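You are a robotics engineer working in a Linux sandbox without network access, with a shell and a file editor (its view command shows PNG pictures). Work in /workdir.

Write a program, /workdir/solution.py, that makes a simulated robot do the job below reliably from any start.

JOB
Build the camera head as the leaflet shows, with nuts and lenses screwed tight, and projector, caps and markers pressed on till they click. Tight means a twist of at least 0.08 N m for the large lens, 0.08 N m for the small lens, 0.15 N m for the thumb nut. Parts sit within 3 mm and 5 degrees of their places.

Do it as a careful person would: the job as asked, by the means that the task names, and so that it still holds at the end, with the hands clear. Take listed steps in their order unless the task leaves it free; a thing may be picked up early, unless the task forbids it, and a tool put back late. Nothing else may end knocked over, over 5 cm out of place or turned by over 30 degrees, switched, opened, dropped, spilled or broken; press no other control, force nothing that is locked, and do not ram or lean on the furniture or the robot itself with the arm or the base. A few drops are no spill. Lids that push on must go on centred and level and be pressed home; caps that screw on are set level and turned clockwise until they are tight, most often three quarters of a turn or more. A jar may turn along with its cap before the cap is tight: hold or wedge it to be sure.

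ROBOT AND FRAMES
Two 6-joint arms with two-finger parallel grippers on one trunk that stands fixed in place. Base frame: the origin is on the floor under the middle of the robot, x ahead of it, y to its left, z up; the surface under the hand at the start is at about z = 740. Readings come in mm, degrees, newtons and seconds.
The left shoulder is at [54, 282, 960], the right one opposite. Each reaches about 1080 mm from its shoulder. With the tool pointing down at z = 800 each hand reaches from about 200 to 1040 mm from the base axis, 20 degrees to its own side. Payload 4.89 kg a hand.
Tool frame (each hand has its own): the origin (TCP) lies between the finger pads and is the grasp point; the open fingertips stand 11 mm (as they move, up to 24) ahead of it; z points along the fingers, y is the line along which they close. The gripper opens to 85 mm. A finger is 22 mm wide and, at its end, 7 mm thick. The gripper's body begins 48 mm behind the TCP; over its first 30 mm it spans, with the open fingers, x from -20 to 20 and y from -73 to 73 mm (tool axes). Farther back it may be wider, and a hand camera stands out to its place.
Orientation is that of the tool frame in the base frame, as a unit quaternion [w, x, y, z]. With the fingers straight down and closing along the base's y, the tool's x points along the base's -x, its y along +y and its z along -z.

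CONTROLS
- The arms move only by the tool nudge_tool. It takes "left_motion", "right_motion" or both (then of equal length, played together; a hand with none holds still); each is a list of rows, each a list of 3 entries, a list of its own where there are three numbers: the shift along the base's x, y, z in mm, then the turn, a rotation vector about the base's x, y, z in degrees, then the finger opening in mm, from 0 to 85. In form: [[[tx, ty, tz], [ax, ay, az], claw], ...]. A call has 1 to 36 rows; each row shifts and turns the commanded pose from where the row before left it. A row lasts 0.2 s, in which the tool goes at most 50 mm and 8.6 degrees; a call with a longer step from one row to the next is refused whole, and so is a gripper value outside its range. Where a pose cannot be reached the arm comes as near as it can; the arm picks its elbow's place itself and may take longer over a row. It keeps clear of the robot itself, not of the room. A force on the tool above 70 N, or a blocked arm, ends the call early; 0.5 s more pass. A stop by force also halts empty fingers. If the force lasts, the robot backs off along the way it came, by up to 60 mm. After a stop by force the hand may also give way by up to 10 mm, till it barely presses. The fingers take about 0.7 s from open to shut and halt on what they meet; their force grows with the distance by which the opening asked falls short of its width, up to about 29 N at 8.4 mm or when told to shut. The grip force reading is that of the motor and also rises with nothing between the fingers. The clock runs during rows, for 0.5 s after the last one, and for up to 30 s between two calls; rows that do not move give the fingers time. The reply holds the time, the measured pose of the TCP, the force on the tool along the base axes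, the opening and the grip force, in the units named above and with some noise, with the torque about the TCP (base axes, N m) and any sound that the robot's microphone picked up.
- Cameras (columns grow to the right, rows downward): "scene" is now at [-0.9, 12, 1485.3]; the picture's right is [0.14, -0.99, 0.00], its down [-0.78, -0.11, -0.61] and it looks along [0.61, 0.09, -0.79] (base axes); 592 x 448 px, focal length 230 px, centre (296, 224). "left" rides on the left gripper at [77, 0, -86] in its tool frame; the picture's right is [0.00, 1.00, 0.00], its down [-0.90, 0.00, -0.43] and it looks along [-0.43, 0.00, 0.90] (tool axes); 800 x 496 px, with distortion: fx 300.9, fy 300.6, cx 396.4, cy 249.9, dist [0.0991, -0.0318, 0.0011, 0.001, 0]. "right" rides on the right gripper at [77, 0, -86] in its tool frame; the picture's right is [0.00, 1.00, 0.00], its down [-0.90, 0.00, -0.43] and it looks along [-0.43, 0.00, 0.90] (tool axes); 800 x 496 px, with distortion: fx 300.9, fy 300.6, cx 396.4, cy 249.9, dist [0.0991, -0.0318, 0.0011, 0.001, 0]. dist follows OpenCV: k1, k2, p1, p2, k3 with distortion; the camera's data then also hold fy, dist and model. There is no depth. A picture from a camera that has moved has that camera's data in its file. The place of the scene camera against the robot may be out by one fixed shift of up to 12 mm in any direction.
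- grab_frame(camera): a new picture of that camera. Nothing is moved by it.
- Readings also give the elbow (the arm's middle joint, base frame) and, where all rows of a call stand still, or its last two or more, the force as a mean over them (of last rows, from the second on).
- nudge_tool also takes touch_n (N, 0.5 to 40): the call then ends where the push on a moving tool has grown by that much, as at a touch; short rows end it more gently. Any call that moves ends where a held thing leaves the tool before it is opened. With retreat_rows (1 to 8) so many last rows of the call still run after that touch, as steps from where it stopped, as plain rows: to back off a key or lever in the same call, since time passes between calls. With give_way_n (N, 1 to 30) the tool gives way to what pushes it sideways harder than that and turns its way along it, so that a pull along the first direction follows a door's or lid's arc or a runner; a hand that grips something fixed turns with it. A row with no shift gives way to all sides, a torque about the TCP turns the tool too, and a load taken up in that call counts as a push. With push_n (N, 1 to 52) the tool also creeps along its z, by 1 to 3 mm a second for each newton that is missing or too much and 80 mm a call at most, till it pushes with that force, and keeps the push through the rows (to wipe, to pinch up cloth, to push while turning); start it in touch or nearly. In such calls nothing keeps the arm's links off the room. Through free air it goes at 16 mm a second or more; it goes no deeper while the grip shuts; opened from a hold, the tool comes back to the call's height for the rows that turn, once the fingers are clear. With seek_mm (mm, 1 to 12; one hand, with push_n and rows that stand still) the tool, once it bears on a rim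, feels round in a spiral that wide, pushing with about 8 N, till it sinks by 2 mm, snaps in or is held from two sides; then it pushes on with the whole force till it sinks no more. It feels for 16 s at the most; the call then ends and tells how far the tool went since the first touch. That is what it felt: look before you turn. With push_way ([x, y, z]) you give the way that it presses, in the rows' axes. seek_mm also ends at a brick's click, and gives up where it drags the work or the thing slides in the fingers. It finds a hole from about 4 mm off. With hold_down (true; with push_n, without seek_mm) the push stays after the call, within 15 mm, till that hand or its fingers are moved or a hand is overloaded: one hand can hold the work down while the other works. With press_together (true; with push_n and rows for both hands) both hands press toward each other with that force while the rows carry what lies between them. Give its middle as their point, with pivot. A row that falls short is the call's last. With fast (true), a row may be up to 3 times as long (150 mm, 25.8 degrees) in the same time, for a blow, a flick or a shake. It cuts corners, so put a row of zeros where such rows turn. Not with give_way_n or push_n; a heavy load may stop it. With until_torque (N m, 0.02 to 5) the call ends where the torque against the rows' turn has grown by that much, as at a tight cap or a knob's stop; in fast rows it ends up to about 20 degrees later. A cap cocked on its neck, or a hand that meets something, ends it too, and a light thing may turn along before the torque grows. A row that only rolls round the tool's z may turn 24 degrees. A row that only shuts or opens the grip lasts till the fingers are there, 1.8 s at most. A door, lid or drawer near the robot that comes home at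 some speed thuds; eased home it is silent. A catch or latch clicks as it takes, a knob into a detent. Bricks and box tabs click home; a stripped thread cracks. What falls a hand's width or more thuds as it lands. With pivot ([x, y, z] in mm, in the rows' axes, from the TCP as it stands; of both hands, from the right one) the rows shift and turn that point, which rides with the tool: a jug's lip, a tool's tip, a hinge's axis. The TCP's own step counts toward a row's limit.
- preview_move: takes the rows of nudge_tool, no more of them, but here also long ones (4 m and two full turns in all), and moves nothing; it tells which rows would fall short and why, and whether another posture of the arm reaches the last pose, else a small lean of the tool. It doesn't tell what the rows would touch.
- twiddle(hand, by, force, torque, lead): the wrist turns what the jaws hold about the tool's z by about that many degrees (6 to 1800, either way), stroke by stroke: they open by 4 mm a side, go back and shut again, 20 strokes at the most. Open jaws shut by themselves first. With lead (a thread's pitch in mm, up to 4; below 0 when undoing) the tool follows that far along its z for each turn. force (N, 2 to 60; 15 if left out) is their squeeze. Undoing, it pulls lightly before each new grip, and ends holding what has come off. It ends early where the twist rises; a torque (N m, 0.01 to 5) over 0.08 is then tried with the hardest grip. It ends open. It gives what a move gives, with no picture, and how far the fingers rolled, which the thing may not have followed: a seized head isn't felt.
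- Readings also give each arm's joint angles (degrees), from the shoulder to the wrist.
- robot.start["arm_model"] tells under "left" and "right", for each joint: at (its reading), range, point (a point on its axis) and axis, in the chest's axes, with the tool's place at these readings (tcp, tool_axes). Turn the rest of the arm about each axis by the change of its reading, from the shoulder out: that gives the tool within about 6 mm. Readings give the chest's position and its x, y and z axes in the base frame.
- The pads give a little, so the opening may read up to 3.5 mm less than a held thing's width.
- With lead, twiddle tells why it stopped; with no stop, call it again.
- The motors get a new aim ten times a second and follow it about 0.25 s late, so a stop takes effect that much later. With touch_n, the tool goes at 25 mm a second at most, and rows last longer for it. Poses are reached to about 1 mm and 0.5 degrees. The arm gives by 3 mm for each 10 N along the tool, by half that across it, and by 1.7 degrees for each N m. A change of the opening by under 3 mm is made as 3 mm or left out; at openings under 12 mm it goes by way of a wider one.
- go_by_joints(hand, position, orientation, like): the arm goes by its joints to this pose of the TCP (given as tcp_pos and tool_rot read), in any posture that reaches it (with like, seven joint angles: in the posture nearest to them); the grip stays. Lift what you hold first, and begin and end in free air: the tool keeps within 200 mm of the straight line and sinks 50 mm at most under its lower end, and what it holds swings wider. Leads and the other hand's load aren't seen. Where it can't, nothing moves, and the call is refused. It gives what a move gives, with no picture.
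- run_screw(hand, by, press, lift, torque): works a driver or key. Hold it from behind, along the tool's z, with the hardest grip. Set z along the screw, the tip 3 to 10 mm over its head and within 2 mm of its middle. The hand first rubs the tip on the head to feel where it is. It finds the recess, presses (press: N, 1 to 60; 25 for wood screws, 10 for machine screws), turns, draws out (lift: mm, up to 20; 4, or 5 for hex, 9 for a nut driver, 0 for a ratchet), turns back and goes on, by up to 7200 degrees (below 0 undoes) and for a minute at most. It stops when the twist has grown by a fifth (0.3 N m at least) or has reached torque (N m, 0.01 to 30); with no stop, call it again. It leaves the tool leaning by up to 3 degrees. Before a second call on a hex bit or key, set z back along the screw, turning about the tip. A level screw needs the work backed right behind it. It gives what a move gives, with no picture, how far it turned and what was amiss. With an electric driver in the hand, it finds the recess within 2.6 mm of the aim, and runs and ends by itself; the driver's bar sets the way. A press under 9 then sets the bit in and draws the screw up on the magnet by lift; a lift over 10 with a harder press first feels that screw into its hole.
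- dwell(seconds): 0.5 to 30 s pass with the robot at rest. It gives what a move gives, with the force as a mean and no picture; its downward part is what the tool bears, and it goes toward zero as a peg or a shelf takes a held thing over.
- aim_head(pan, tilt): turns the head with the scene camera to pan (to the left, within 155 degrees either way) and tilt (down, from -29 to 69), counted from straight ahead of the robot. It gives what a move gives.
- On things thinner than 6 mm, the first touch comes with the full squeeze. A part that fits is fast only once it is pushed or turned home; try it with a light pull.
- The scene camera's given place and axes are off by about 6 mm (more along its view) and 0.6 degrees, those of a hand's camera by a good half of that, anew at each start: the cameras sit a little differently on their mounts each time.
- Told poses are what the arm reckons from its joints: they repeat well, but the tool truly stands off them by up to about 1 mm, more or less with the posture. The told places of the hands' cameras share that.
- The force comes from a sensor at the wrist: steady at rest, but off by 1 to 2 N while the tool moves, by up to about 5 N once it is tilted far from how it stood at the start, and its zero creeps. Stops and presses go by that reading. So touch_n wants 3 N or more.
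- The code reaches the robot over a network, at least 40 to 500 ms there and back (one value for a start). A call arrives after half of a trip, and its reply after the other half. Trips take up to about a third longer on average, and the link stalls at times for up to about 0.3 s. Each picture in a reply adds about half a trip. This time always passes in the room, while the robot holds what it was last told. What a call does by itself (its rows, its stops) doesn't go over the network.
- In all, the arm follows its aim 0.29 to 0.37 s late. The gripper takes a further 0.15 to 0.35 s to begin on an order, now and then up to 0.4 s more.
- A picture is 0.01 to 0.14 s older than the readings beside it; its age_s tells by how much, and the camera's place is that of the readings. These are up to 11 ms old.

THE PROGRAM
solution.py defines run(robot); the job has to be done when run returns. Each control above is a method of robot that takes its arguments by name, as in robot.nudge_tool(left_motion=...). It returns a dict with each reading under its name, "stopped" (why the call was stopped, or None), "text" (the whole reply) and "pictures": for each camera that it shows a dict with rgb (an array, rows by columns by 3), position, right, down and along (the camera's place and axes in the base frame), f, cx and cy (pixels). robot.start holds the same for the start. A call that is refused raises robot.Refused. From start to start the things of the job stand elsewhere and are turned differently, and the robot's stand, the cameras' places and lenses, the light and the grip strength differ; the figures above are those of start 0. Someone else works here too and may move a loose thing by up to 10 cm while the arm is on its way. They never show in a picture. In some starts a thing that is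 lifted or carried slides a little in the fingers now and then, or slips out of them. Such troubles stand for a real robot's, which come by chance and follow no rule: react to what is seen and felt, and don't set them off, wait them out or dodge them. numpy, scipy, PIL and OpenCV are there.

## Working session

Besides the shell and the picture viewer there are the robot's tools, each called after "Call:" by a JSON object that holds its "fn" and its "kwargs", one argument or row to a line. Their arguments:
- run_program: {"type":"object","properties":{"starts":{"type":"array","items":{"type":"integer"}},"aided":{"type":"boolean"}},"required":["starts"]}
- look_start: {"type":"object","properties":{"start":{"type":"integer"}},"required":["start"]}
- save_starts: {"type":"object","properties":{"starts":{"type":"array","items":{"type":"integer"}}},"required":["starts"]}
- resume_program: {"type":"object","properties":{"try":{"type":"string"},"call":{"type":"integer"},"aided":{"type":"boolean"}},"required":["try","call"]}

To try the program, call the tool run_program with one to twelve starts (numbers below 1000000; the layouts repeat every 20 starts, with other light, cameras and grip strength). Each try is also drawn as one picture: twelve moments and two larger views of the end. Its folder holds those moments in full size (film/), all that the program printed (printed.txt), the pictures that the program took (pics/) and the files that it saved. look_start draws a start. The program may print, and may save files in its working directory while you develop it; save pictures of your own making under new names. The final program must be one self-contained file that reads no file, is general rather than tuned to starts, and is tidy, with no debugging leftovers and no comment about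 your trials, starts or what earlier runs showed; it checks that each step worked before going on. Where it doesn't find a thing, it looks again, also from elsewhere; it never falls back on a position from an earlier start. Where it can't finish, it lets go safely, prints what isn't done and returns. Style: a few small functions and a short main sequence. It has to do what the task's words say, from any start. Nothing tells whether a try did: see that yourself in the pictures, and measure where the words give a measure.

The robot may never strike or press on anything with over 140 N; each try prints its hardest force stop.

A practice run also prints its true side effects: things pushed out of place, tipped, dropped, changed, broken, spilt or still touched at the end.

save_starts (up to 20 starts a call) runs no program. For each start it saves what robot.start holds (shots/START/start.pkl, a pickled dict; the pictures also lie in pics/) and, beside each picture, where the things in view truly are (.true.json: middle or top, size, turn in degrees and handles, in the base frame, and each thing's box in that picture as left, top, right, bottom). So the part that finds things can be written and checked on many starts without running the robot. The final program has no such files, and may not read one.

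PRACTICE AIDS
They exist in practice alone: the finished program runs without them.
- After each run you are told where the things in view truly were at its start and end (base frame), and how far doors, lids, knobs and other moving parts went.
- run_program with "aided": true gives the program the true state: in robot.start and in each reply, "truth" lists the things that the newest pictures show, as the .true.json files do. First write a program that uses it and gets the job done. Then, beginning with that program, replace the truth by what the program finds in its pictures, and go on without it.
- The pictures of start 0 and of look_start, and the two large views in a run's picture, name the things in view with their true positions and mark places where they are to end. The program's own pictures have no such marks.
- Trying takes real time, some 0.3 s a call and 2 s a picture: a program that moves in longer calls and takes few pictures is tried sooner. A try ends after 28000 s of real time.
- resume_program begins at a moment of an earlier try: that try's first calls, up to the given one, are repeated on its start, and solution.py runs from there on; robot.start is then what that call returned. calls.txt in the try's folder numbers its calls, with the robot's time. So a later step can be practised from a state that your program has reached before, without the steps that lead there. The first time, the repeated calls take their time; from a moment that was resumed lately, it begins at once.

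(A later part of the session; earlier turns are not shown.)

```bash
cd /workdir && cat src/h_job.py; cat dev/log.py dev/fault.py
```

```text
# ---------------------------------------------------------------- taking and placing

def take(bench, part, grasp):
    """Closes the hand on the part, after a last look at it from just above."""
    hand, kind = grasp.hand, part.kind
    hand.asked = grasp.opening
    bench.travel(hand, (part.pose * grasp.grip.inverse()).shifted(35 * Z))
    match = fit(kind.shape, part.pose, [bench.look(hand)], (3, 3, 0.3, 0.3, 0.3, 3), CLOSE)
    if match.quality < 0.12 or np.linalg.norm(match.pose.pos - part.pose.pos) > 4:
        raise Trouble(f'the {kind.name} has moved')
    tool = part.pose * grasp.grip.inverse()
    hand.move(tool, stride=5, touch_n=6)
    if hand.pose.pos[2] > tool.pos[2] + 2.5:
        raise Trouble(f'the fingers met something beside the {kind.name}')
    hand.set_opening(0)
    if not grasp.least < hand.opening < grasp.width + 2:
        hand.set_opening(grasp.opening)
        raise Trouble(f'the fingers did not close on the {kind.name}')
    hand.part, hand.grasp, hand.width, hand.origin = part, grasp, grasp.width, part.pose
    hand.grip = grasp.grip.shifted(hand.pose.inverse()(tool.pos) * [1, 0, 1])
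    hand.move(hand.pose.shifted(15 * Z), stride=8)
    hand.check_hold()


def check_grip(hand, view):
    """Measures in the picture how the part sits in the fingers."""
    shape, axes = hand.part.shape, view.tool.rot
    felt = view.tool * hand.grip
    match = fit(shape, felt, [view], (2, 1, 0.3, 0.3, 1, 0.3), CLOSE, axes=axes)
    bar = 1.25 * match.quality + 0.06
    for drop, spin in grid_of([0, 5, 10], [-14, 0, 14]):
        slid = felt.turned(turn(spin * axes[:, 1]), felt(hand.part.kind.waist * Z)).shifted(-drop * Z)
        other = fit(shape, slid, [view], (4, 1, 4, 0.5, 10, 0.5), CLOSE, axes=axes)
        merit = other.quality * (1 - angle_between(other.pose.axis, felt.axis) / 80)
        if merit > bar:
            match, bar = other, merit
    if match.quality > 0.15:
        hand.grip = view.tool.inverse() * match.pose
        hand.part.pose = hand.pose * hand.grip
    view.held = [Thing(shape, view.tool * hand.grip)]


def lower(hand, goal, near):
    """Lowers the held part toward the goal until it bears; tells how far over the goal it then is."""
    tool = goal * hand.grip.inverse()
    hand.move(tool.shifted((near + 4) * Z), stride=4, touch_n=5)
    if not hand.stopped:
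        hand.move(tool.shifted(-12 * Z), stride=0.7, touch_n=3.5)
    hand.check_hold()
    return hand.part.pose.pos[2] - goal.pos[2]


def release(hand):
    hand.part = None
    hand.set_opening(hand.width + 11)


def withdraw(hand):
    hand.move(hand.pose.shifted(50 * Z), stride=12)


def set_down(bench, hand, goal):
    """Stands or lays the held part at the goal and lets go of it."""
    bench.travel(hand, (goal * hand.grip.inverse()).shifted(20 * Z))
    if hand.grasp.least > hand.width - 5:
        check_grip(hand, bench.look(hand))
        hand.move((goal * hand.grip.inverse()).shifted(20 * Z), touch_n=6)
    if lower(hand, goal, 0) > 4:
        raise Trouble(f'something is in the way of the {hand.part.kind.name}')
    release(hand)
    withdraw(hand)


def hover(bench, hand, seat, stations):
    """Carries the held part to places over its seat, and measures from each the grip and the frame's place."""
    views = []
    for aside, height in stations:
        tool = bench.frame.pose * seat.shifted([0, aside, height]) * hand.grip.inverse()
        if aside and not hand.reaches(tool):
            continue
        bench.travel(hand, tool)
        views.append(bench.look(hand))
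        check_grip(hand, views[-1])
        match = bench.match_frame(bench.frame.pose, views)
        if match.quality < 0.15:
            raise Trouble('the frame is not where it was')
        bench.set_frame(match.pose)


def sink(hand, goal):
    """Lowers the held part onto its seat, feeling for the way in if it bears too high; tells whether it got there."""
    part, kind = hand.part, hand.part.kind
    height = lower(hand, goal, kind.rim)
    if kind.sunk + 1.5 < height < kind.rim + 4:
        hand.rest(push_n=10, seek_mm=4, push_way=[0, 0, -1])
        hand.check_hold()
        height = part.pose.pos[2] - goal.pos[2]
    return -3.5 < height < kind.sunk + 3


def insert(bench, hand, goal):
    """Brings the held part onto its seat, as far as it goes without force, in up to three tries."""
    kind, seat, axis = hand.part.kind, bench.frame.pose.inverse() * goal, (goal * hand.grip.inverse()).axis
    low, high = kind.rim + 10, max(kind.rim + 35, bench.skyline() + 6 - goal.pos[2])
    stations = [(75, high), (-75, high), (0, low)] if kind is PLATE else [(0, high), (0, low)]
    hand.snapped = False
    for yaw in (0, 0.4, -0.4):
        hover(bench, hand, seat, stations)
        goal = bench.frame.pose * seat * Pose(rot=turn(yaw * Z))
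        if angle_between((goal * hand.grip.inverse()).axis, axis) > 15:
            raise Trouble(f'the {kind.name} has tipped in the fingers')
        if sink(hand, goal) or hand.snapped:
            return
        hand.move(hand.pose.shifted((goal.pos[2] + high - hand.part.pose.pos[2]) * Z), stride=2)
        hand.check_hold()
    raise Trouble(f'the {kind.name} does not go into its place')


def press_home(hand):
    """Presses the held part, at last with the fingertips on its top; tells whether it clicked."""
    part = hand.part
    for force in (8, 13, 18):
        if not hand.snapped:
            hand.rest(6, push_n=force)
    release(hand)
    if not hand.snapped:
        top = Pose(part.pose(part.shape.height * Z) + fingertip(0) * Z, pointing(-Z, hand.pose.rot[:, 0]))
        hand.move(top.shifted(12 * Z), stride=10)
        hand.set_opening(0)
        hand.move(top.shifted(-8 * Z), stride=1.5, touch_n=4)
        for force in (15, 25, 35):
            if not hand.snapped:
                hand.rest(6, push_n=force)
    return hand.snapped


def tighten(hand, torque):
    """Turns the part on with a firm grip while pressing the work onto the table; tells whether it got tight."""
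    hand.asked = hand.width + 11
    hand.move(Pose(hand.pose.pos, hand.wrist(hand.pose.pos, -Z)[1]))
    hand.set_opening(0)
    hand.rest(3, push_n=10)
    hand.play([(0 * Z, -2 * Z)] * 25, push_n=10, until_torque=torque)
    tight = 'torque' in hand.stopped
    release(hand)
    return tight


def screw_home(hand):
    """Spins the held part down its thread and tightens it; tells whether it got tight at the thread's end."""
    part, kind, rolled = hand.part, hand.part.kind, 0
    thread = 360 * kind.sunk / PITCH
    release(hand)
    hand.move(Pose(part.pose.pos * [1, 1, 0] + hand.pose.pos * Z, pointing(-Z, hand.pose.rot[:, 0])))
    while rolled < thread + 700 and hand.opening > kind.width:
        reply = hand.robot.twiddle(hand=hand.side, by=720, force=15, torque=1.3 * kind.torque, lead=PITCH)
        hand.note(reply)
        rolled += max(float(reply['fingers rolled']), 100)
        if hand.stopped and hand.opening > kind.width and tighten(hand, 1.4 * kind.torque):
            return rolled > 0.6 * thread
    hand.set_opening(kind.width + 11)
    return False


def fetch(bench, kind, seat):
    """Takes a loose part so that it can go onto its seat, by way of free spots where it must be turned or handed on."""
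    parts = [part for part in bench.loose if part.kind is kind]
    if not parts:
        raise Trouble(f'no {kind.name} was found')
    part = bench.handled = min(parts, key=lambda part: np.linalg.norm(part.middle - bench.frame.pose(seat)))
    for _ in range(7):
        hand = bench.nearest_hand(part.middle)
        with suppress(Trouble):
            hand = plan(bench, part, seat).grasp.hand
        bench.doubted.append(part)
        bench.inspect(hand, part)
        transfer = plan(bench, part, seat, hand)
        if transfer.grasp.hand is hand:
            take(bench, part, transfer.grasp)
        bench.doubted.pop()
        if hand.part and transfer.seated:
            return hand, transfer.goal
        if hand.part:
            set_down(bench, hand, transfer.goal)
    raise Trouble(f'the {kind.name} could not be taken upright')


def mount(bench, kind, seat):
    """Does one step of the leaflet; tells whether it was felt to be complete, and not just seen to be."""
    hand, goal = fetch(bench, kind, seat)
    part, placing = hand.part, bench.frame.pose.inverse() * goal
    insert(bench, hand, goal)
    fastened = press_home(hand) if kind.clicks else screw_home(hand) if kind.torque else release(hand)
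    withdraw(hand)
    part.pose = bench.frame.pose * placing
    if not fastened:
        hand.asked = 85
        pose = bench.match_seated(kind, seat, [bench.look_at(hand, part.middle, heading(hand.pose.rot[:, 0]) + off) for off in (0, 70)])
        if not pose or abs(pose.pos[2] - part.pose.pos[2]) > 2.5:
            raise Trouble(f'the {kind.name} is not in its place')
    bench.loose.remove(part)
    bench.mounted.append(part)
    return fastened or not (kind.clicks or kind.torque)


def draw_frame_near(bench):
    """Draws the frame into reach, if need be, by the wall between a pocket and its side."""
    goal = frame_move(bench)
    if not goal:
        return
    grips = [downward([x, y, 15], yaw) for x, y, yaw in grid_of([-54, 54], [-29.4, 29.4], [0, 180])]
    options = [(max(hand.strain(pose * grip) for pose in (bench.frame.pose, goal)), hand, grip)
               for hand in bench.hands for grip in grips
               if all(hand.reaches(pose * grip.shifted(50 * Z)) for pose in (bench.frame.pose, goal))
               and crowding(bench, hand, bench.frame.pose * grip, bench.frame, (29, 40))[0] < np.inf]
    if not options:
        return
    _, hand, grip = min(options, key=lambda option: option[0])
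    hand.asked, hand.width = 40, 29
    bench.travel(hand, bench.frame.pose * grip.shifted(70 * Z))
    bench.set_frame(bench.match_frame(bench.frame.pose, [bench.look(hand)]).pose)
    hand.move(bench.frame.pose * grip, stride=5, touch_n=6)
    if hand.stopped:
        raise Trouble('the fingers did not get round the wall of the frame')
    hand.set_opening(0)
    hand.move(goal * grip, stride=3)
    release(hand)
    withdraw(hand)
    bench.set_frame(goal)


def put_away(bench, hand):
    """Sets the held part down on a free spot, or where it came from."""
    part, grasp = hand.part, hand.grasp._replace(grip=hand.grip)
    goals = [(1, hand.origin), *rest_goals(bench, part, grasp, free_spots(bench, part, [hand]))]
    set_down(bench, hand, best_goal(bench, part, grasp, goals)[1] or hand.origin)


def let_go(bench):
    """Frees the hands after a mishap. A held part is put away or, failing that, lowered until it bears."""
    for hand in bench.hands:
        if hand.part:
            hand.move(hand.pose.shifted(25 * Z), stride=3, touch_n=6)
            with suppress(Trouble):
                hand.check_hold()
                put_away(bench, hand)
        if hand.part:
            hand.move(hand.pose.shifted((TABLE - hand.pose.pos[2]) * Z), stride=4, touch_n=4)
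            release(hand)
        if hand.pose.pos[2] < 880:
            withdraw(hand)


def persist(bench, kind, seat):
    """Tries a step, each time after a new search of the table, until it is done; tells what is amiss, if anything."""
    bench.handled = None
    for count, shift in enumerate((0, 0, 30, -30, 60, -60, 15, -15)):
        try:
            if count or not bench.area:
                far = bench.handled and bench.frame.distance(bench.handled.middle * [1, 1, 0] + FRAME_TOP * Z) > 80
                bench.survey(shift, (kind, seat) if count > (2 if far else 0) else None)
                draw_frame_near(bench)
            return 'done' if mount(bench, kind, seat) else 'in place, but not known to be fast'
        except (Trouble, bench.robot.Refused) as trouble:
            print(f'{trouble}; looking again')
            let_go(bench)


def run(robot):
    bench, steps = Bench(robot), [(kind, seat) for kind in KINDS for seat in kind.seats]
    for kind, seat in steps:
        outcome = persist(bench, kind, seat)
        if not outcome:
            break
        if outcome != 'done':
            print(f'{kind.name}: {outcome}')
    for hand in bench.hands:
        with suppress(Trouble):
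            bench.travel(hand, hand.home)
    left = ', '.join(kind.name for kind in bench.missing())
    print(f'not done: {left}' if left else 'all parts are mounted')


# ---- dev logging
import sys, time, pickle, traceback
np.set_printoptions(suppress=True, linewidth=220, precision=1)
_print=print; LOG=open('log.txt','w')
def print(*a,**k):
    _print(*a,file=LOG,flush=True)
    if sys._getframe(1).f_code.co_name in ('run','persist'): _print(f'[{SPY.n}]',*a)
def pp(p): return f'{np.round(p.pos,1)} tilt {angle_between(p.axis,Z):.1f}'
class Spy:
    def __init__(s, r):
        s.r=r; s.start=dict(r.start); s.Refused=r.Refused; s.n=0; s.truth=[]; s.t=0; s.pics=0; s.loud=False
        if not {'left','right'}<=set(r.start.get('pictures') or {}): s.start['pictures']={h:r.grab_frame(camera=h)['pictures'][h] for h in ('left','right')}; s.n=2
    def __getattr__(s, name):
        f=getattr(s.r,name)
        def g(**k):
            out=f(**k); s.n+=1; s.t=out.get('time_s') or s.t
            if out.get('truth'): s.truth=out['truth']
            if name=='grab_frame': s.pics+=1; return out
            side=k.get('hand') or ('left' if 'left_motion' in k else 'right')
            opts={a:b for a,b in k.items() if 'motion' not in a and a!='hand'}
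            extra=[l.replace('; the commanded pose is now the measured one','').replace('it sank and bears again, or is held from two sides','sank')[:330] for l in out['text'].split('\n') if l.split(':')[0] not in KNOWN and 'joints allow' not in l]
            if extra or set(opts)-{'touch_n'}:
                print(f'      [{s.n}] {name[:5]} {opts} z {out[side+"_tcp_pos"][2]} F {out[side+"_ft_force"]} Tz {out[side+"_ft_torque"][2]} w {out[side+"_width"]}',' | '.join(extra).replace('; the commanded pose now lies on the row\'s line, as far along as the tool got','').replace('the force on the tool changed by as much as was asked','touch'))
            return out
        return g
KNOWN={'time_s','chest position','chest axes','head pan, tilt',''}|{h+'_'+k for h in ('left','right') for k in ('tcp_pos','tool_rot','ft_force','ft_torque','width','grip_force','joint angles','elbow','mean force')}
def true_of(name,at):
    ts=[t for t in SPY.truth if name in t['name'] and (name+' cap') not in t['name']]
    if not ts: return ''
    t=min(ts,key=lambda t:np.linalg.norm(at-t['centre'])); return f"TRUE d{np.array(t['centre'])-at} tilt {t['tilt']}"
def wrapf(owner,name,after=None,before=None):
    f=getattr(owner,name) if owner else globals()[name]
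    def g(*a,**k):
        if before: before(*a,**k)
        r=f(*a,**k)
        if after: after(r,*a,**k)
        return r
    setattr(owner,name,g) if owner else globals().__setitem__(name,g)
_fit=fit
def fit(shape,pose,views,*a,**k):
    m=_fit(shape,pose,views,*a,**k); who=sys._getframe(1).f_code.co_name
    if who in ('take','match_seated','match_frame','inspect'):
        c=m.pose(shape.middle); name=next((k.name for k in KINDS if k.shape is shape),'frame')
        print(f'    {who} pic{SPY.pics} q{m.quality:.2f} e{m.evidence:.0f} d{c-pose(shape.middle)} a{np.linalg.norm(rotvec_of(m.pose.rot@pose.rot.T)):.1f}',true_of(name,c+(-11*Z if name=='frame' else 0)) if who!='inspect' else '')
    m0.append(m); del m0[:-12]
    return m
m0=[]
wrapf(None,'mount',before=lambda b,k,s:print(f'== {k.name} {s} call {SPY.n} t {SPY.t:.0f} cpu {time.process_time():.0f}',flush=True))
wrapf(None,'match_part',after=lambda r,k,*a:print(f'    match q{r.quality:.2f} e{r.evidence:.0f}' if r else '    match none') if sys._getframe(2).f_code.co_name=='inspect' else None)
wrapf(Bench,'inspect',after=lambda r,b,h,p:print(f'  inspected {h.side} {p.middle} tilt {p.tilt:.0f}',true_of(p.kind.name,p.middle)))
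wrapf(None,'take',before=lambda b,p,g,*a:print(f'  take call {SPY.n} pitch {angle_between(g.grip.axis,-Z):.0f} least {g.least:.0f} open {g.opening:.0f} cost {g.cost:.1f} grip {g.grip.pos}'))
def _cg0(h,v):
    h._g=h.grip; pickle.dump(dict(pic=SPY.pics,kind=h.part.kind.name,grip=(h.grip.pos,h.grip.rot),tool=(v.tool.pos,v.tool.rot),mount=(h.mount.pos,h.mount.rot),opening=h.opening,white=h.white,truth=SPY.truth),open(f'grip{SPY.pics:03}.pkl','wb'))
def _cg(r,h,v): print(f'    grip pic{SPY.pics} q{m0[-10].quality:.2f} best{max(m.quality for m in m0[-9:]):.2f} d{h.grip(h.part.shape.middle)-h._g(h.part.shape.middle)} a{np.linalg.norm(rotvec_of(h.grip.rot@h._g.rot.T)):.1f} w{h.opening}',true_of(h.part.kind.name,h.part.middle))
wrapf(None,'check_grip',after=_cg,before=_cg0)
wrapf(None,'lower',after=lambda r,h,g,n:print(f'    lowered to {r:.1f} off {(h.part.pose.pos-g.pos)[:2]} at {g.pos}'))
def _sv(r,b,*a):
    print(f'  survey call {SPY.n} t {SPY.t:.0f} frame {pp(b.frame.pose)} missing',[k.name for k in set(b.missing()) if b.missing().count(k)>sum(p.kind is k for p in b.loose)])
    print('    ',' | '.join(f'{p.kind.name} {p.middle.round()} {p.tilt:.0f}' for p in b.loose))
wrapf(Bench,'survey',after=_sv)
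wrapf(Bench,'search_frame',after=lambda r,b,k,s:print(f'  search_frame pic{SPY.pics}',[f'{b.frame.pose.inverse()(p.middle)} tilt {p.tilt:.0f} '+true_of(k.name,p.middle) for p in r],'| true:',[(b.frame.pose.inverse()(t['centre']).round(),t['tilt']) for t in SPY.truth if t['name']==k.name]))
wrapf(None,'calibrate',after=lambda r,h,*a:print(f'  calib {h.side} q{r.quality:.2f} {pp(r.pose)} mount {h.mount.pos} {rotvec_of(h.mount.rot)}'))
_run=run
def run(robot):
    global SPY
    SPY=Spy(robot)
    try: _run(SPY)
    except Exception: print(traceback.format_exc()[-700:])
    print(f'END calls {SPY.n} pics {SPY.pics} t {SPY.t:.0f} cpu {time.process_time():.0f}')


# ---- dev: drops parts on purpose, to practise the recovery
import os
SEED=int(os.getcwd().split('start')[-1]) if 'start' in os.getcwd() else 0
RNG=np.random.default_rng(SEED); HAZARD=0.0022; BENCH=[]; DROPS=[]
_play=Hand.play
def play(self,steps,**options):
    b=BENCH[0]
    if self.part and self.asked==0 and not set(options)-{'touch_n'} and len(DROPS)<5 and (not DROPS or DROPS[-1][0] is not self.part.kind or RNG.random()<0.3):
        at=self.part.middle.copy()
        for i,(shift,spin) in enumerate(steps):
            at=at+shift; over=b.frame.distance(at*[1,1,0]+FRAME_TOP*Z)<15
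            if np.linalg.norm(shift)>0.1 and RNG.random()<HAZARD*(2.5 if over else 1)*(0.5 if np.linalg.norm(shift)<1 else 1):
                _play(self,steps[:i+1],**options)
                if self.stopped: return
                DROPS.append((self.part.kind,)); print(f'  DROP {self.part.kind.name} call {SPY.n} at {self.part.middle} in frame {b.frame.pose.inverse()(self.part.middle)}')
                self.asked=min(85,self.width+14); _play(self,[(0*Z,0*Z)]); _play(self,[(0*Z,0*Z)]*3)
                self.stopped='the held thing left the tool'; self.asked=self.opening
                return
    _play(self,steps,**options)
Hand.play=play
wrapf(Bench,'__init__',before=lambda b,r:BENCH.append(b))
_persist=persist
def persist(bench,kind,seat):
    out=_persist(bench,kind,seat)
    if out or kind in KINDS[:4]: return out
    bench.mounted.append(Thing(kind.shape,bench.frame.pose*Pose(seat),kind)); return 'FAILED'
```

```bash
cd /workdir && cat src/*.py > solution.py && mkdir -p keep/src023 && cp src/*.py keep/src023/ && grep -n "==\|survey\|looking again\|DROP" runs/023_start40/log.txt | head -70
```

```text
6:  survey call 47 t 100 frame [624.5  74.4 762. ] tilt 0.0 missing []
8:== blue camera [-54.   0. -12.] call 47 t 100 cpu 126
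22:== red camera [ 54.   0. -12.] call 70 t 182 cpu 129
36:== dot projector [  0.   0. -12.] call 94 t 234 cpu 131
61:== clamp plate [ 0.  0. 18.] call 134 t 330 cpu 137
70:  DROP clamp plate call 150 at [586.8  73.6 827.7] in frame [ -0.  -37.   65.7]
71:the clamp plate slipped out of the fingers; looking again
74:  survey call 182 t 407 frame [624.4  74.5 762. ] tilt 0.0 missing ['tracking marker']
76:== clamp plate [ 0.  0. 18.] call 182 t 407 cpu 214
78:the clamp plate is not where it was; looking again
81:  survey call 217 t 492 frame [624.6  74.5 762. ] tilt 0.0 missing ['tracking marker']
83:== clamp plate [ 0.  0. 18.] call 217 t 492 cpu 281
85:the clamp plate is not where it was; looking again
88:  survey call 252 t 575 frame [624.3  74.6 762. ] tilt 0.0 missing ['tracking marker']
90:== clamp plate [ 0.  0. 18.] call 252 t 575 cpu 349
92:the clamp plate is not where it was; looking again
95:  survey call 287 t 659 frame [624.1  74.2 762. ] tilt 0.0 missing ['tracking marker']
97:== clamp plate [ 0.  0. 18.] call 287 t 659 cpu 414
99:the clamp plate is not where it was; looking again
102:  survey call 322 t 743 frame [624.5  74.7 762. ] tilt 0.0 missing []
104:== clamp plate [ 0.  0. 18.] call 322 t 743 cpu 480
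106:the clamp plate is not where it was; looking again
109:  survey call 357 t 828 frame [624.4  74.5 762. ] tilt 0.0 missing ['tracking marker']
111:== clamp plate [ 0.  0. 18.] call 357 t 828 cpu 553
113:the clamp plate is not where it was; looking again
116:  survey call 392 t 913 frame [624.5  74.5 762. ] tilt 0.0 missing ['tracking marker']
118:== clamp plate [ 0.  0. 18.] call 392 t 913 cpu 622
120:the clamp plate is not where it was; looking again
```

```bash
cd /workdir && cat dev/s1.py dev/q1.py dev/q3.py dev/v1.py dev/lib.py dev/s6.py
```

```text
"""replay of the first survey of a run; caches mounts and fixtures"""
from lib import *
from g9 import runview
from v1 import pic
from q1 import layouts, FR
import os
def load(run, fresh=False):
    n=int(run.split('start')[1])
    b=Bench(FR(0)); R,Lh=b.hands
    views=[runview(pic(run,i),R if i<=5 else Lh) for i in range(1,15)]
    close=[runview(pic(run,i),Lh if i<=18 else R) for i in range(15,23)]
    for h in b.hands: h.bracket=CAM_IN_TOOL; h.white=np.median([np.median(v.image[:280],(0,1)) for v in views if v.hand is h],0); h.opening=85
    for v in views+close: v.tool=v.told*CAM_IN_TOOL.inverse()
    f=f'/workdir/dev/cache/{run}.pkl'
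    P=lambda p:(p.pos,p.rot)
    if os.path.exists(f) and not fresh:
        d=pickle.load(open(f,'rb'))
        for h,m in zip(b.hands,d['mounts']): h.mount=Pose(*m)
        b.frame=Thing(FRAME,Pose(*d['frame'])); b.leaflet=Thing(LEAFLET,Pose(*d['leaflet']))
        b.boards=[Thing(s,Pose(*p)) for s,p in zip(BOARDS,d['boards'])]; b.loose=[Thing(PLATE.shape,Pose(*p),PLATE) for p in d['plate']]
    else:
        b.find_fixtures(views)
        for v in close: v.leaflet=b.leaflet
        for h in b.hands[::-1]:
            m=calibrate(h,b.frame.pose,[v for v in views+close if v.hand is h]); b.set_frame(m.pose)
        b.find_fixtures(views)
        os.makedirs('/workdir/dev/cache',exist_ok=True)
        pickle.dump(dict(mounts=[P(h.mount) for h in b.hands],frame=P(b.frame.pose),leaflet=P(b.leaflet.pose),boards=[P(t.pose) for t in b.boards],plate=[P(t.pose) for t in b.loose]),open(f,'wb'))
    for v in views+close: v.leaflet=b.leaflet
    st=[thing.pose(thing.shape.skin) for thing in b.things]; b.area=Delaunay(np.vstack([s[s[:,2]<FRAME_TOP,:2] for s in st]))
    return b,views,close
def truth(run):
    n=int(run.split('start')[1])%20; out=[]
    T=layouts()[n]
    if n in RUNS: T=T+[dict(t,centre=np.array(t['centre'],float)) for t in pickle.load(open(RUNS[n]+'/truth.pkl','rb'))]
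    for t in T:
        k=[k for k in KINDS if k.name==t['name'] and k is not PLATE]
        if k and not any(np.linalg.norm(t['centre']-o[1])<6 for o in out): out.append((k[0],t['centre'],t['tilt']))
    return out
ALLRUNS=sorted(r.split('/')[-1] for r in glob.glob('/workdir/runs/0[2-9]*_start*')+glob.glob('/workdir/runs/019*') if len(glob.glob(r+'/pics/*t.png'))>24 and 'survey call 4' in open(r+'/log.txt').read())
if __name__=='__main__':
    for run in sys.argv[1:] or ALLRUNS:
        t0=time.time(); b,views,close=load(run); T=truth(run)
        spots=find_blobs(views,TABLE+10,[b.frame,b.leaflet]+b.loose)
        print(run,len(T),len(spots),f'{time.time()-t0:.0f}s','no blob:',[(k.name,c,round(min(np.linalg.norm((s-c)[:2]) for s in spots))) for k,c,t in T if min(np.linalg.norm((s-c)[:2]) for s in spots)>15],flush=True)
from lib import *
import re
def layouts():
    L={}
    for l in open('/workdir/layouts.txt'):
        if l.startswith('---'): cur=L.setdefault(int(l.split()[1]),[])
        else:
            m=re.match(r'\s+(.*?)\s+(\[.*?\]) (\[.*?\]) yaw (\S+) tilt (\S+)',l)
            if m: cur.append(dict(name=m[1],centre=np.array(eval(m[2])),size=eval(m[3]),yaw=float(m[4]),tilt=float(m[5])))
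    return L
class FR:
    def __init__(s,n): s.start=pickle.load(open(f'/workdir/shots/{n}/start.pkl','rb'))
def leaflet_of(n):
    for f in glob.glob(f'/workdir/shots/{n}/pics/*.true.json'):
        for t in json.load(open(f))['things']:
            if 'leaflet' in t['name']: return t
def bench_of(n,T,rng):
    b=Bench(FR(n))
    for t in T:
        c=t['centre']; R=turn(t['yaw']*Z)
        if 'frame' in t['name']: b.frame=Thing(FRAME,Pose([c[0],c[1],762],R))
        elif 'board' in t['name']: b.boards.append(Thing(BOARDS[t['size'][0]<220],Pose([c[0],c[1],748],R)))
        else:
            k=[k for k in KINDS if k.name==t['name']]
            if not k: continue
            k=k[0]
            if t['tilt']>45: R=turn(rng.uniform(0,360)*Z)@turn(t['tilt']*Y)
            p=Thing(k.shape,Pose(c-R@k.shape.middle,R),k)
            if not any(np.linalg.norm(p.middle-o.middle)<8 for o in b.loose): b.loose.append(p)
    for p in b.loose:
        if p.kind is not PLATE: p.pose=p.shape.resting(p.pose.rot,p.middle*[1,1,0]+level_under(p.middle,b.boards)*Z)
    FIX=pickle.load(open('fix.pkl','rb'))
    if n in FIX: b.leaflet=Thing(LEAFLET,Pose(*FIX[n][1][4]))
    else:
        P=np.vstack([t.pose(t.shape.skin) for t in b.things]); x=max(b.frame.pose.pos[0]+200,P[np.abs(P[:,1]-50)<230,0].max()+15)
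        b.leaflet=Thing(LEAFLET,Pose([x,50,740],turn(-90*Z))*Pose([0,0,0],LEAFLET_LEAN))
    st=[thing.pose(thing.shape.skin) for thing in b.things]; b.area=Delaunay(np.vstack([s[s[:,2]<FRAME_TOP,:2] for s in st]))
    return b
if __name__=='__main__':
  L=layouts()
  for n in [int(a) for a in sys.argv[1:]]:
    rng=np.random.default_rng(n); b=bench_of(n,L[n],rng); t0=time.time(); out=[]
    worst=max(min(h.stretch(downward(b.frame.pose(s)+(k.tips+64)*Z)) for h in b.hands) for k in KINDS for s in k.seats)
    for kind in KINDS:
        for seat in kind.seats:
            parts=[p for p in b.loose if p.kind is kind]
            if not parts: out.append(kind.name+' ABSENT'); continue
            part=min(parts,key=lambda p:np.linalg.norm(p.middle-b.frame.pose(seat))); seq=[]
            try:
                for _ in range(5):
                    t=plan(b,part,seat); seq.append(f"{t.grasp.hand.side[0]}{t.grasp.pitch}:{t.cost:.1f}"); part.pose=t.goal
                    if t.seated: break
            except Trouble as e: seq.append('FAIL'); print('   ',n,kind.name,part.middle.round(),round(heading(part.pose.axis)),round(part.tilt),[(t.kind.name if t.kind else 'fix',round(float(t.distance(part.pose(part.shape.skin)).min()))) for t in b.things if t is not part and t.distance(part.pose(part.shape.skin)).min()<40]); part.pose=b.frame.pose*Pose(seat)
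            b.loose.remove(part); b.mounted.append(part); out.append(''.join(w[:2] for w in kind.name.split())+' '+'>'.join(seq))
    print(n,f'w{worst:.0f} {time.time()-t0:.0f}s',' | '.join(o for o in out if 'FAIL' in o or 'ABS' in o or o.count('>')>1 or 'clpl' in o),flush=True)
"""planner chains for parts in all rests, on a free place and at awkward ones"""
from q1 import *
def chain(b,part,seat):
    seq=[]
    try:
        for _ in range(6):
            t=plan(b,part,seat); g=t.grasp; drop=t.goal(part.shape.skin)[:,2].min()-level_under(t.goal.pos,b.boards)
            seq.append(f"{g.hand.side[0]}{'R' if g.least<g.width-5 else ''}{angle_between(g.grip.axis,-Z):.0f}:{t.cost:.1f}"+(f'v{drop:.0f}' if not t.seated and drop>0.5 else ''))
            if t.seated: break
            part.pose=part.shape.resting(t.goal.rot,t.goal(part.shape.middle)*[1,1,0]+level_under(t.goal.pos,b.boards)*Z)
    except Trouble: seq.append('FAIL')
    return '>'.join(seq)
if __name__=='__main__':
  L=layouts(); n=int(sys.argv[1]); rng=np.random.default_rng(n); b=bench_of(n,L[n],rng)
  for kind in KINDS:
    if kind is PLATE: continue
    part=[p for p in b.loose if p.kind is kind][0]; home=part.pose; out=[]; t0=time.time()
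    spot=free_spots(b,part,b.hands)[0]
    for tilt in (kind.lying,180):
        part.pose=part.shape.resting(turn(rng.uniform(0,360)*Z)@turn(tilt*Y),spot); out.append(chain(b,part,kind.seats[0]))
    part.pose=home; print(kind.name,out,f'{time.time()-t0:.0f}s',flush=True)
import sys,glob,cv2,numpy as np
sys.path.insert(0,'/workdir/dev')
def pic(run,n):
    fs=sorted(glob.glob(f'/workdir/runs/{run}/pics/*t.png')); fs=[f for f in fs if not f.split('/')[-1].startswith('000')]
    return fs[n-1]
if __name__=='__main__':
    ims=[]; crop=None
    for a in sys.argv[1:]:
        if a.startswith('crop='): crop=[int(x) for x in a[5:].split(',')]; continue
        run,ns=a.split(':')
        for n in ns.split(','):
            im=cv2.imread(pic(run,int(n)))
            if crop: im=cv2.resize(im[crop[1]:crop[3],crop[0]:crop[2]],None,fx=crop[4],fy=crop[4],interpolation=cv2.INTER_CUBIC)
            im=(255*(im/255)**0.75).astype(np.uint8); cv2.putText(im,n,(5,20),0,.7,(0,255,0),2); ims.append(im)
    n=max(1,1620//ims[0].shape[1]); n=min(n,len(ims))
    while len(ims)%n: ims.append(np.zeros_like(ims[0]))
    cv2.imwrite('/workdir/view/a.png',np.vstack([np.hstack(ims[i:i+n]) for i in range(0,len(ims),n)]))
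import glob,pickle,sys,time,json
import numpy as np, cv2
def loadsrc(g,upto='z'):
    for f in sorted(glob.glob('/workdir/src/*.py')):
        if f.split('/')[-1][0]<=upto: exec(compile(open(f).read(),f,'exec'),g)
loadsrc(globals(),globals().get('UPTO','z'))
_a=np.array([-0.43,0,0.9028]);_a/=np.linalg.norm(_a)
CAM_IN_TOOL=Pose([76.8,0,-86.2],np.array([[0,1,0],np.cross(_a,[0,1,0]),_a]).T)
class FakeHand:
    def __init__(s,name): s.name=name; s.mount=Pose(); s.opening=85; s.pose=Pose(); s.bracket=CAM_IN_TOOL
def mkview(path,hand,opening=85):
    pic=pickle.load(open(path,'rb'))[0]
    return picview(pic,hand,opening)
def picview(pic,hand,opening=85):
    axes=np.array([pic['right'],pic['down'],pic['along']],float).T
    hand.pose=Pose(pic['position'],Rotation.from_matrix(axes).as_matrix())*CAM_IN_TOOL.inverse(); hand.opening=pic.get('width',opening)
    return View(pic,hand)
def overlay(view,shape,pose,half=None,size=300,others=()):
    P,uv,n=view.edges(shape,pose,others)
    c=view.project(pose(shape.height/2*Z))
    d=np.linalg.norm(pose.pos-view.camera.pos)
    hp=(half or shape.extent*1.3)*300/d*1.1
    k=size/(2*hp); M=np.array([[k,0,size/2-k*c[0]],[0,k,size/2-k*c[1]]])
    im=cv2.warpAffine((255*(np.clip(view.image[:,:,::-1],0,255)/255)**0.7).astype(np.uint8),M,(size,size),flags=cv2.INTER_CUBIC)
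    for u in uv: cv2.circle(im,tuple(int(x) for x in np.round((u*k+M[:,2])*16)),14,(0,255,0),-1,cv2.LINE_AA,4)
    return im
def grid(ims,n):
    h=max(i.shape[0] for i in ims);w=max(i.shape[1] for i in ims)
    ims=[cv2.copyMakeBorder(i,0,h-i.shape[0],0,w-i.shape[1],cv2.BORDER_CONSTANT) for i in ims]
    while len(ims)%n: ims.append(np.zeros_like(ims[0]))
    return np.vstack([np.hstack(ims[i:i+n]) for i in range(0,len(ims),n)])
def pp(p): return f'{np.round(p.pos,2)} yaw {heading(p.rot[:,0]):.2f} axis {np.round(p.axis,3)}'
def mp(m): return f'{np.round(m.pos,2)} {np.round(rotvec_of(m.rot),2)}'
np.set_printoptions(suppress=True,linewidth=200)
def survey(run):
    H={'l':FakeHand('left'),'r':FakeHand('right')}
    S=[mkview(f,H[f.split('/')[-1][1]]) for f in sorted(glob.glob(run+'/s[lr]?.pkl'))]
    C=[mkview(f,H[f.split('/')[-1][1]]) for f in sorted(glob.glob(run+'/c[lr]?.pkl'))]
    return H,S,C,pickle.load(open(run+'/truth.pkl','rb'))
RUNS={int(r.split('start')[1]):r for r in glob.glob('/workdir/runs/00[68]_start*')}
def allrows(shape,eye): return np.vstack([shape.creases]+[e for s in shape.solids for e in shape.outlines_of(*s,eye)])
def tune(build,par,free,data,spread,iters=(3,2,1.5,1.5),refit=True):
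    """data: list of [views, pose]"""
    par={k:v+0.0137*(i+1) for i,(k,v) in enumerate(par.items())}
    for reach in iters:
        S=build(**par); J=[];M=[];W=[]
        for n,d in enumerate(data):
            if refit: d[1]=fit(S,d[1],d[0],spread,(reach,reach))[0]
            pose=d[1]
            for v in d[0]:
                eye=pose.inverse()(v.camera.pos); A=allrows(S,eye)
                P,pull,miss,cl=edge_terms(v,S,pose,(),reach)
                if not len(P): continue
                idx=np.linalg.norm(pose(A[:,:3])[None]-P[:,None],axis=2).argmin(1)
                cols=[]
                for k in free:
                    for e in (1e-3,-1e-3):
                        B=allrows(build(**{**par,k:par[k]+e}),eye)
                        if len(B)==len(A): break
                    cols.append((((B-A)[idx,:3]@pose.rot.T)*pull).sum(1)/e)
                Pj=np.zeros((len(P),6*len(data))); Pj[:,6*n:6*n+6]=np.hstack([pull,np.radians(np.cross(P-pose.pos,pull))])
                J.append(np.hstack([np.array(cols).T,Pj]));M.append(miss);W.append(cl)
        J=np.vstack(J);M=np.concatenate(M);W=np.concatenate(W);st=np.zeros(J.shape[1])
        reg=np.r_[np.ones(len(free)),np.tile(np.array(spread,float)**-2,len(data))]
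        for sc in (reach,reach/2,reach/2):
            w=W/(1+((M-J@st)/sc)**2)**2; st=np.linalg.solve(J.T*w@J+np.diag(reg),J.T@(w*M))
        for k,s in zip(free,st): par[k]+=s
    return {k:round(float(v),2) for k,v in par.items()}
"""replay of any survey: run:lastpic ; prints candidates near the layout's true places"""
from s1 import *
import lib
def later(run,last):
    b,views,close=load(run)
    if last>22:
        R,Lh=b.hands; views=[runview(pic(run,last-13+i),R if i<5 else Lh) for i in range(14)]; close=[]
        for v in views: v.tool=v.told*CAM_IN_TOOL.inverse()
        f=f'/workdir/dev/cache/{run}_{last}.pkl'; P=lambda p:(p.pos,p.rot)
        if not os.path.exists(f):
            b.find_fixtures(views)
            pickle.dump(dict(frame=P(b.frame.pose),plate=[P(t.pose) for t in b.loose]),open(f,'wb'))
        d=pickle.load(open(f,'rb')); b.frame=Thing(FRAME,Pose(*d['frame'])); b.loose=[Thing(PLATE.shape,Pose(*p),PLATE) for p in d['plate']]
        for v in views: v.leaflet=b.leaflet
    return b,views,close
if __name__=='__main__':
  ims=[]
  for a in sys.argv[1:]:
    run,last,x,y=a.split(':'); b,views,close=later(run,int(last)); c=np.array([float(x),float(y),750]); V=views+close
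    spots=find_blobs(views,TABLE+10,[b.frame,b.leaflet]+b.loose); spot=min(spots,key=lambda s:np.linalg.norm(s-c)); cl=nearest_views(V,spot,3)
    print(a,'spot',spot,[round(np.linalg.norm(v.camera.pos-spot)) for v in cl]); best=[]
    for k in KINDS:
        if k is PLATE: continue
        share=colour_share(cl,spot+grid_of(*[np.arange(-18,19,3)]*2,[0]),k.colours[0][1]); m=match_part(k,spot,cl,b.boards) if share>0.04 else None
        if m: print(f'   {k.name} share {share:.2f} q{m.quality:.2f} e{m.evidence:.0f}',m.pose(k.shape.middle).round(),round(angle_between(m.pose.axis,Z))); best.append((m.evidence,k,m))
    _,k,m=max(best,key=lambda o:o[0]); ims+=[overlay(v,k.shape,m.pose,half=45,size=260) for v in (cl*3)[:3]]
  cv2.imwrite('../view/a.png',grid(ims,6))
```

```bash
cd /workdir && sed -n 61,90p runs/023_start40/log.txt | cut -c1-330; ls runs/023_start40 | head -20; cd dev && python3 v1.py 023_start40:60,61
```

```text
== clamp plate [ 0.  0. 18.] call 134 t 330 cpu 137
    inspect pic47 q0.62 e140 d[-0.6  0.2  0.8] a0.5 
  inspected right [ 658.  -230.6  761.1] tilt 0 TRUE d[-0.   0.6 -0.1] tilt 0
  take call 139 pitch 20 least 42 open 62 cost 0.6 grip [-2.4 -0.  17.1]
    take pic48 q0.50 e80 d[-0.2 -0.2  0. ] a0.1 TRUE d[ 0.2  0.8 -0.1] tilt 0
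    grip pic49 q0.66 best0.66 d[-0.5 -0.4  0. ] a0.3 w46.0 TRUE d[-0.2 -0.7  0.6] tilt 0
    match_frame pic49 q0.51 e73 d[-0.6 -0.5 -0. ] a0.0 TRUE d[-1.  1.  0.] tilt 0
    grip pic50 q0.66 best0.67 d[-0.  0.  0.] a0.0 w46.0 TRUE d[-0.5 -0.   0.3] tilt 0
    match_frame pic50 q0.64 e97 d[-0.3  0.1 -0.2] a0.2 TRUE d[-0.8  0.9  0.2] tilt 0
  DROP clamp plate call 150 at [586.8  73.6 827.7] in frame [ -0.  -37.   65.7]
the clamp plate slipped out of the fingers; looking again
    match_frame pic64 q0.63 e236 d[-0.6  1.5 -0.1] a0.6 TRUE d[-1.4  0.5  0.1] tilt 0
    match_frame pic64 q0.63 e228 d[ 0.6  0.5 -0.1] a0.2 TRUE d[-1.4  0.4  0.1] tilt 0
  survey call 182 t 407 frame [624.4  74.5 762. ] tilt 0.0 missing ['tracking marker']
     clamp plate [525.  73. 750.] 8 | large lens [783. 378. 760.] 0 | small lens [460. 108. 756.] 0 | large lens cap [644. 488. 746.] 0 | tracking marker [741. -18. 748.] 85 | small lens cap [762. 180. 745.] 0 | thumb nut [363.  51. 747.] 0 | thumb nut [ 801. -114.  747.] 0
== clamp plate [ 0.  0. 18.] call 182 t 407 cpu 214
    inspect pic66 q0.14 e12 d[-1.1  1.8 -0.3] a5.1 
the clamp plate is not where it was; looking again
    match_frame pic80 q0.64 e217 d[-0.4  1.5 -0. ] a0.6 TRUE d[-1.6  0.5  0. ] tilt 0
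    match_frame pic80 q0.63 e204 d[0.2 0.  0. ] a0.0 TRUE d[-1.6  0.4 -0. ] tilt 0
  survey call 217 t 492 frame [624.6  74.5 762. ] tilt 0.0 missing ['tracking marker']
     clamp plate [525.  73. 752.] 9 | large lens [783. 378. 760.] 0 | small lens [460. 108. 756.] 0 | large lens cap [644. 488. 745.] 0 | small lens cap [763. 180. 745.] 0 | tracking marker [741. -18. 748.] 85 | thumb nut [363.  51. 747.] 0 | thumb nut [ 802. -114.  747.] 0
== clamp plate [ 0.  0. 18.] call 217 t 492 cpu 281
    inspect pic82 q0.18 e22 d[-0.2  0.5 -2.6] a3.6 
the clamp plate is not where it was; looking again
    match_frame pic96 q0.64 e230 d[-0.7  1.6  0.1] a0.7 TRUE d[-1.3  0.4 -0.1] tilt 0
    match_frame pic96 q0.63 e219 d[-0.3  0.2  0.1] a0.1 TRUE d[-1.3  0.3 -0.1] tilt 0
  survey call 252 t 575 frame [624.3  74.6 762. ] tilt 0.0 missing ['tracking marker']
     clamp plate [526.  74. 753.] 0 | large lens [783. 378. 760.] 0 | small lens [459. 108. 756.] 0 | large lens cap [643. 489. 745.] 0 | tracking marker [740. -18. 748.] 85 | thumb nut [363.  51. 747.] 0 | small lens cap [762. 180. 745.] 0 | thumb nut [ 801. -114.  747.] 0 | tracking marker [1204.  220.  748.] 85
== clamp plate [ 0.  0. 18.] call 252 t 575 cpu 349
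calls.txt
film
film.png
grip026.pkl
grip027.pkl
grip033.pkl
grip034.pkl
grip040.pkl
grip044.pkl
grip045.pkl
grip049.pkl
grip050.pkl
log.txt
pics
printed.txt
solution.py
```

```bash
cd /workdir/dev && python3 v1.py 023_start40:65,66
```

```text
(no output)
```

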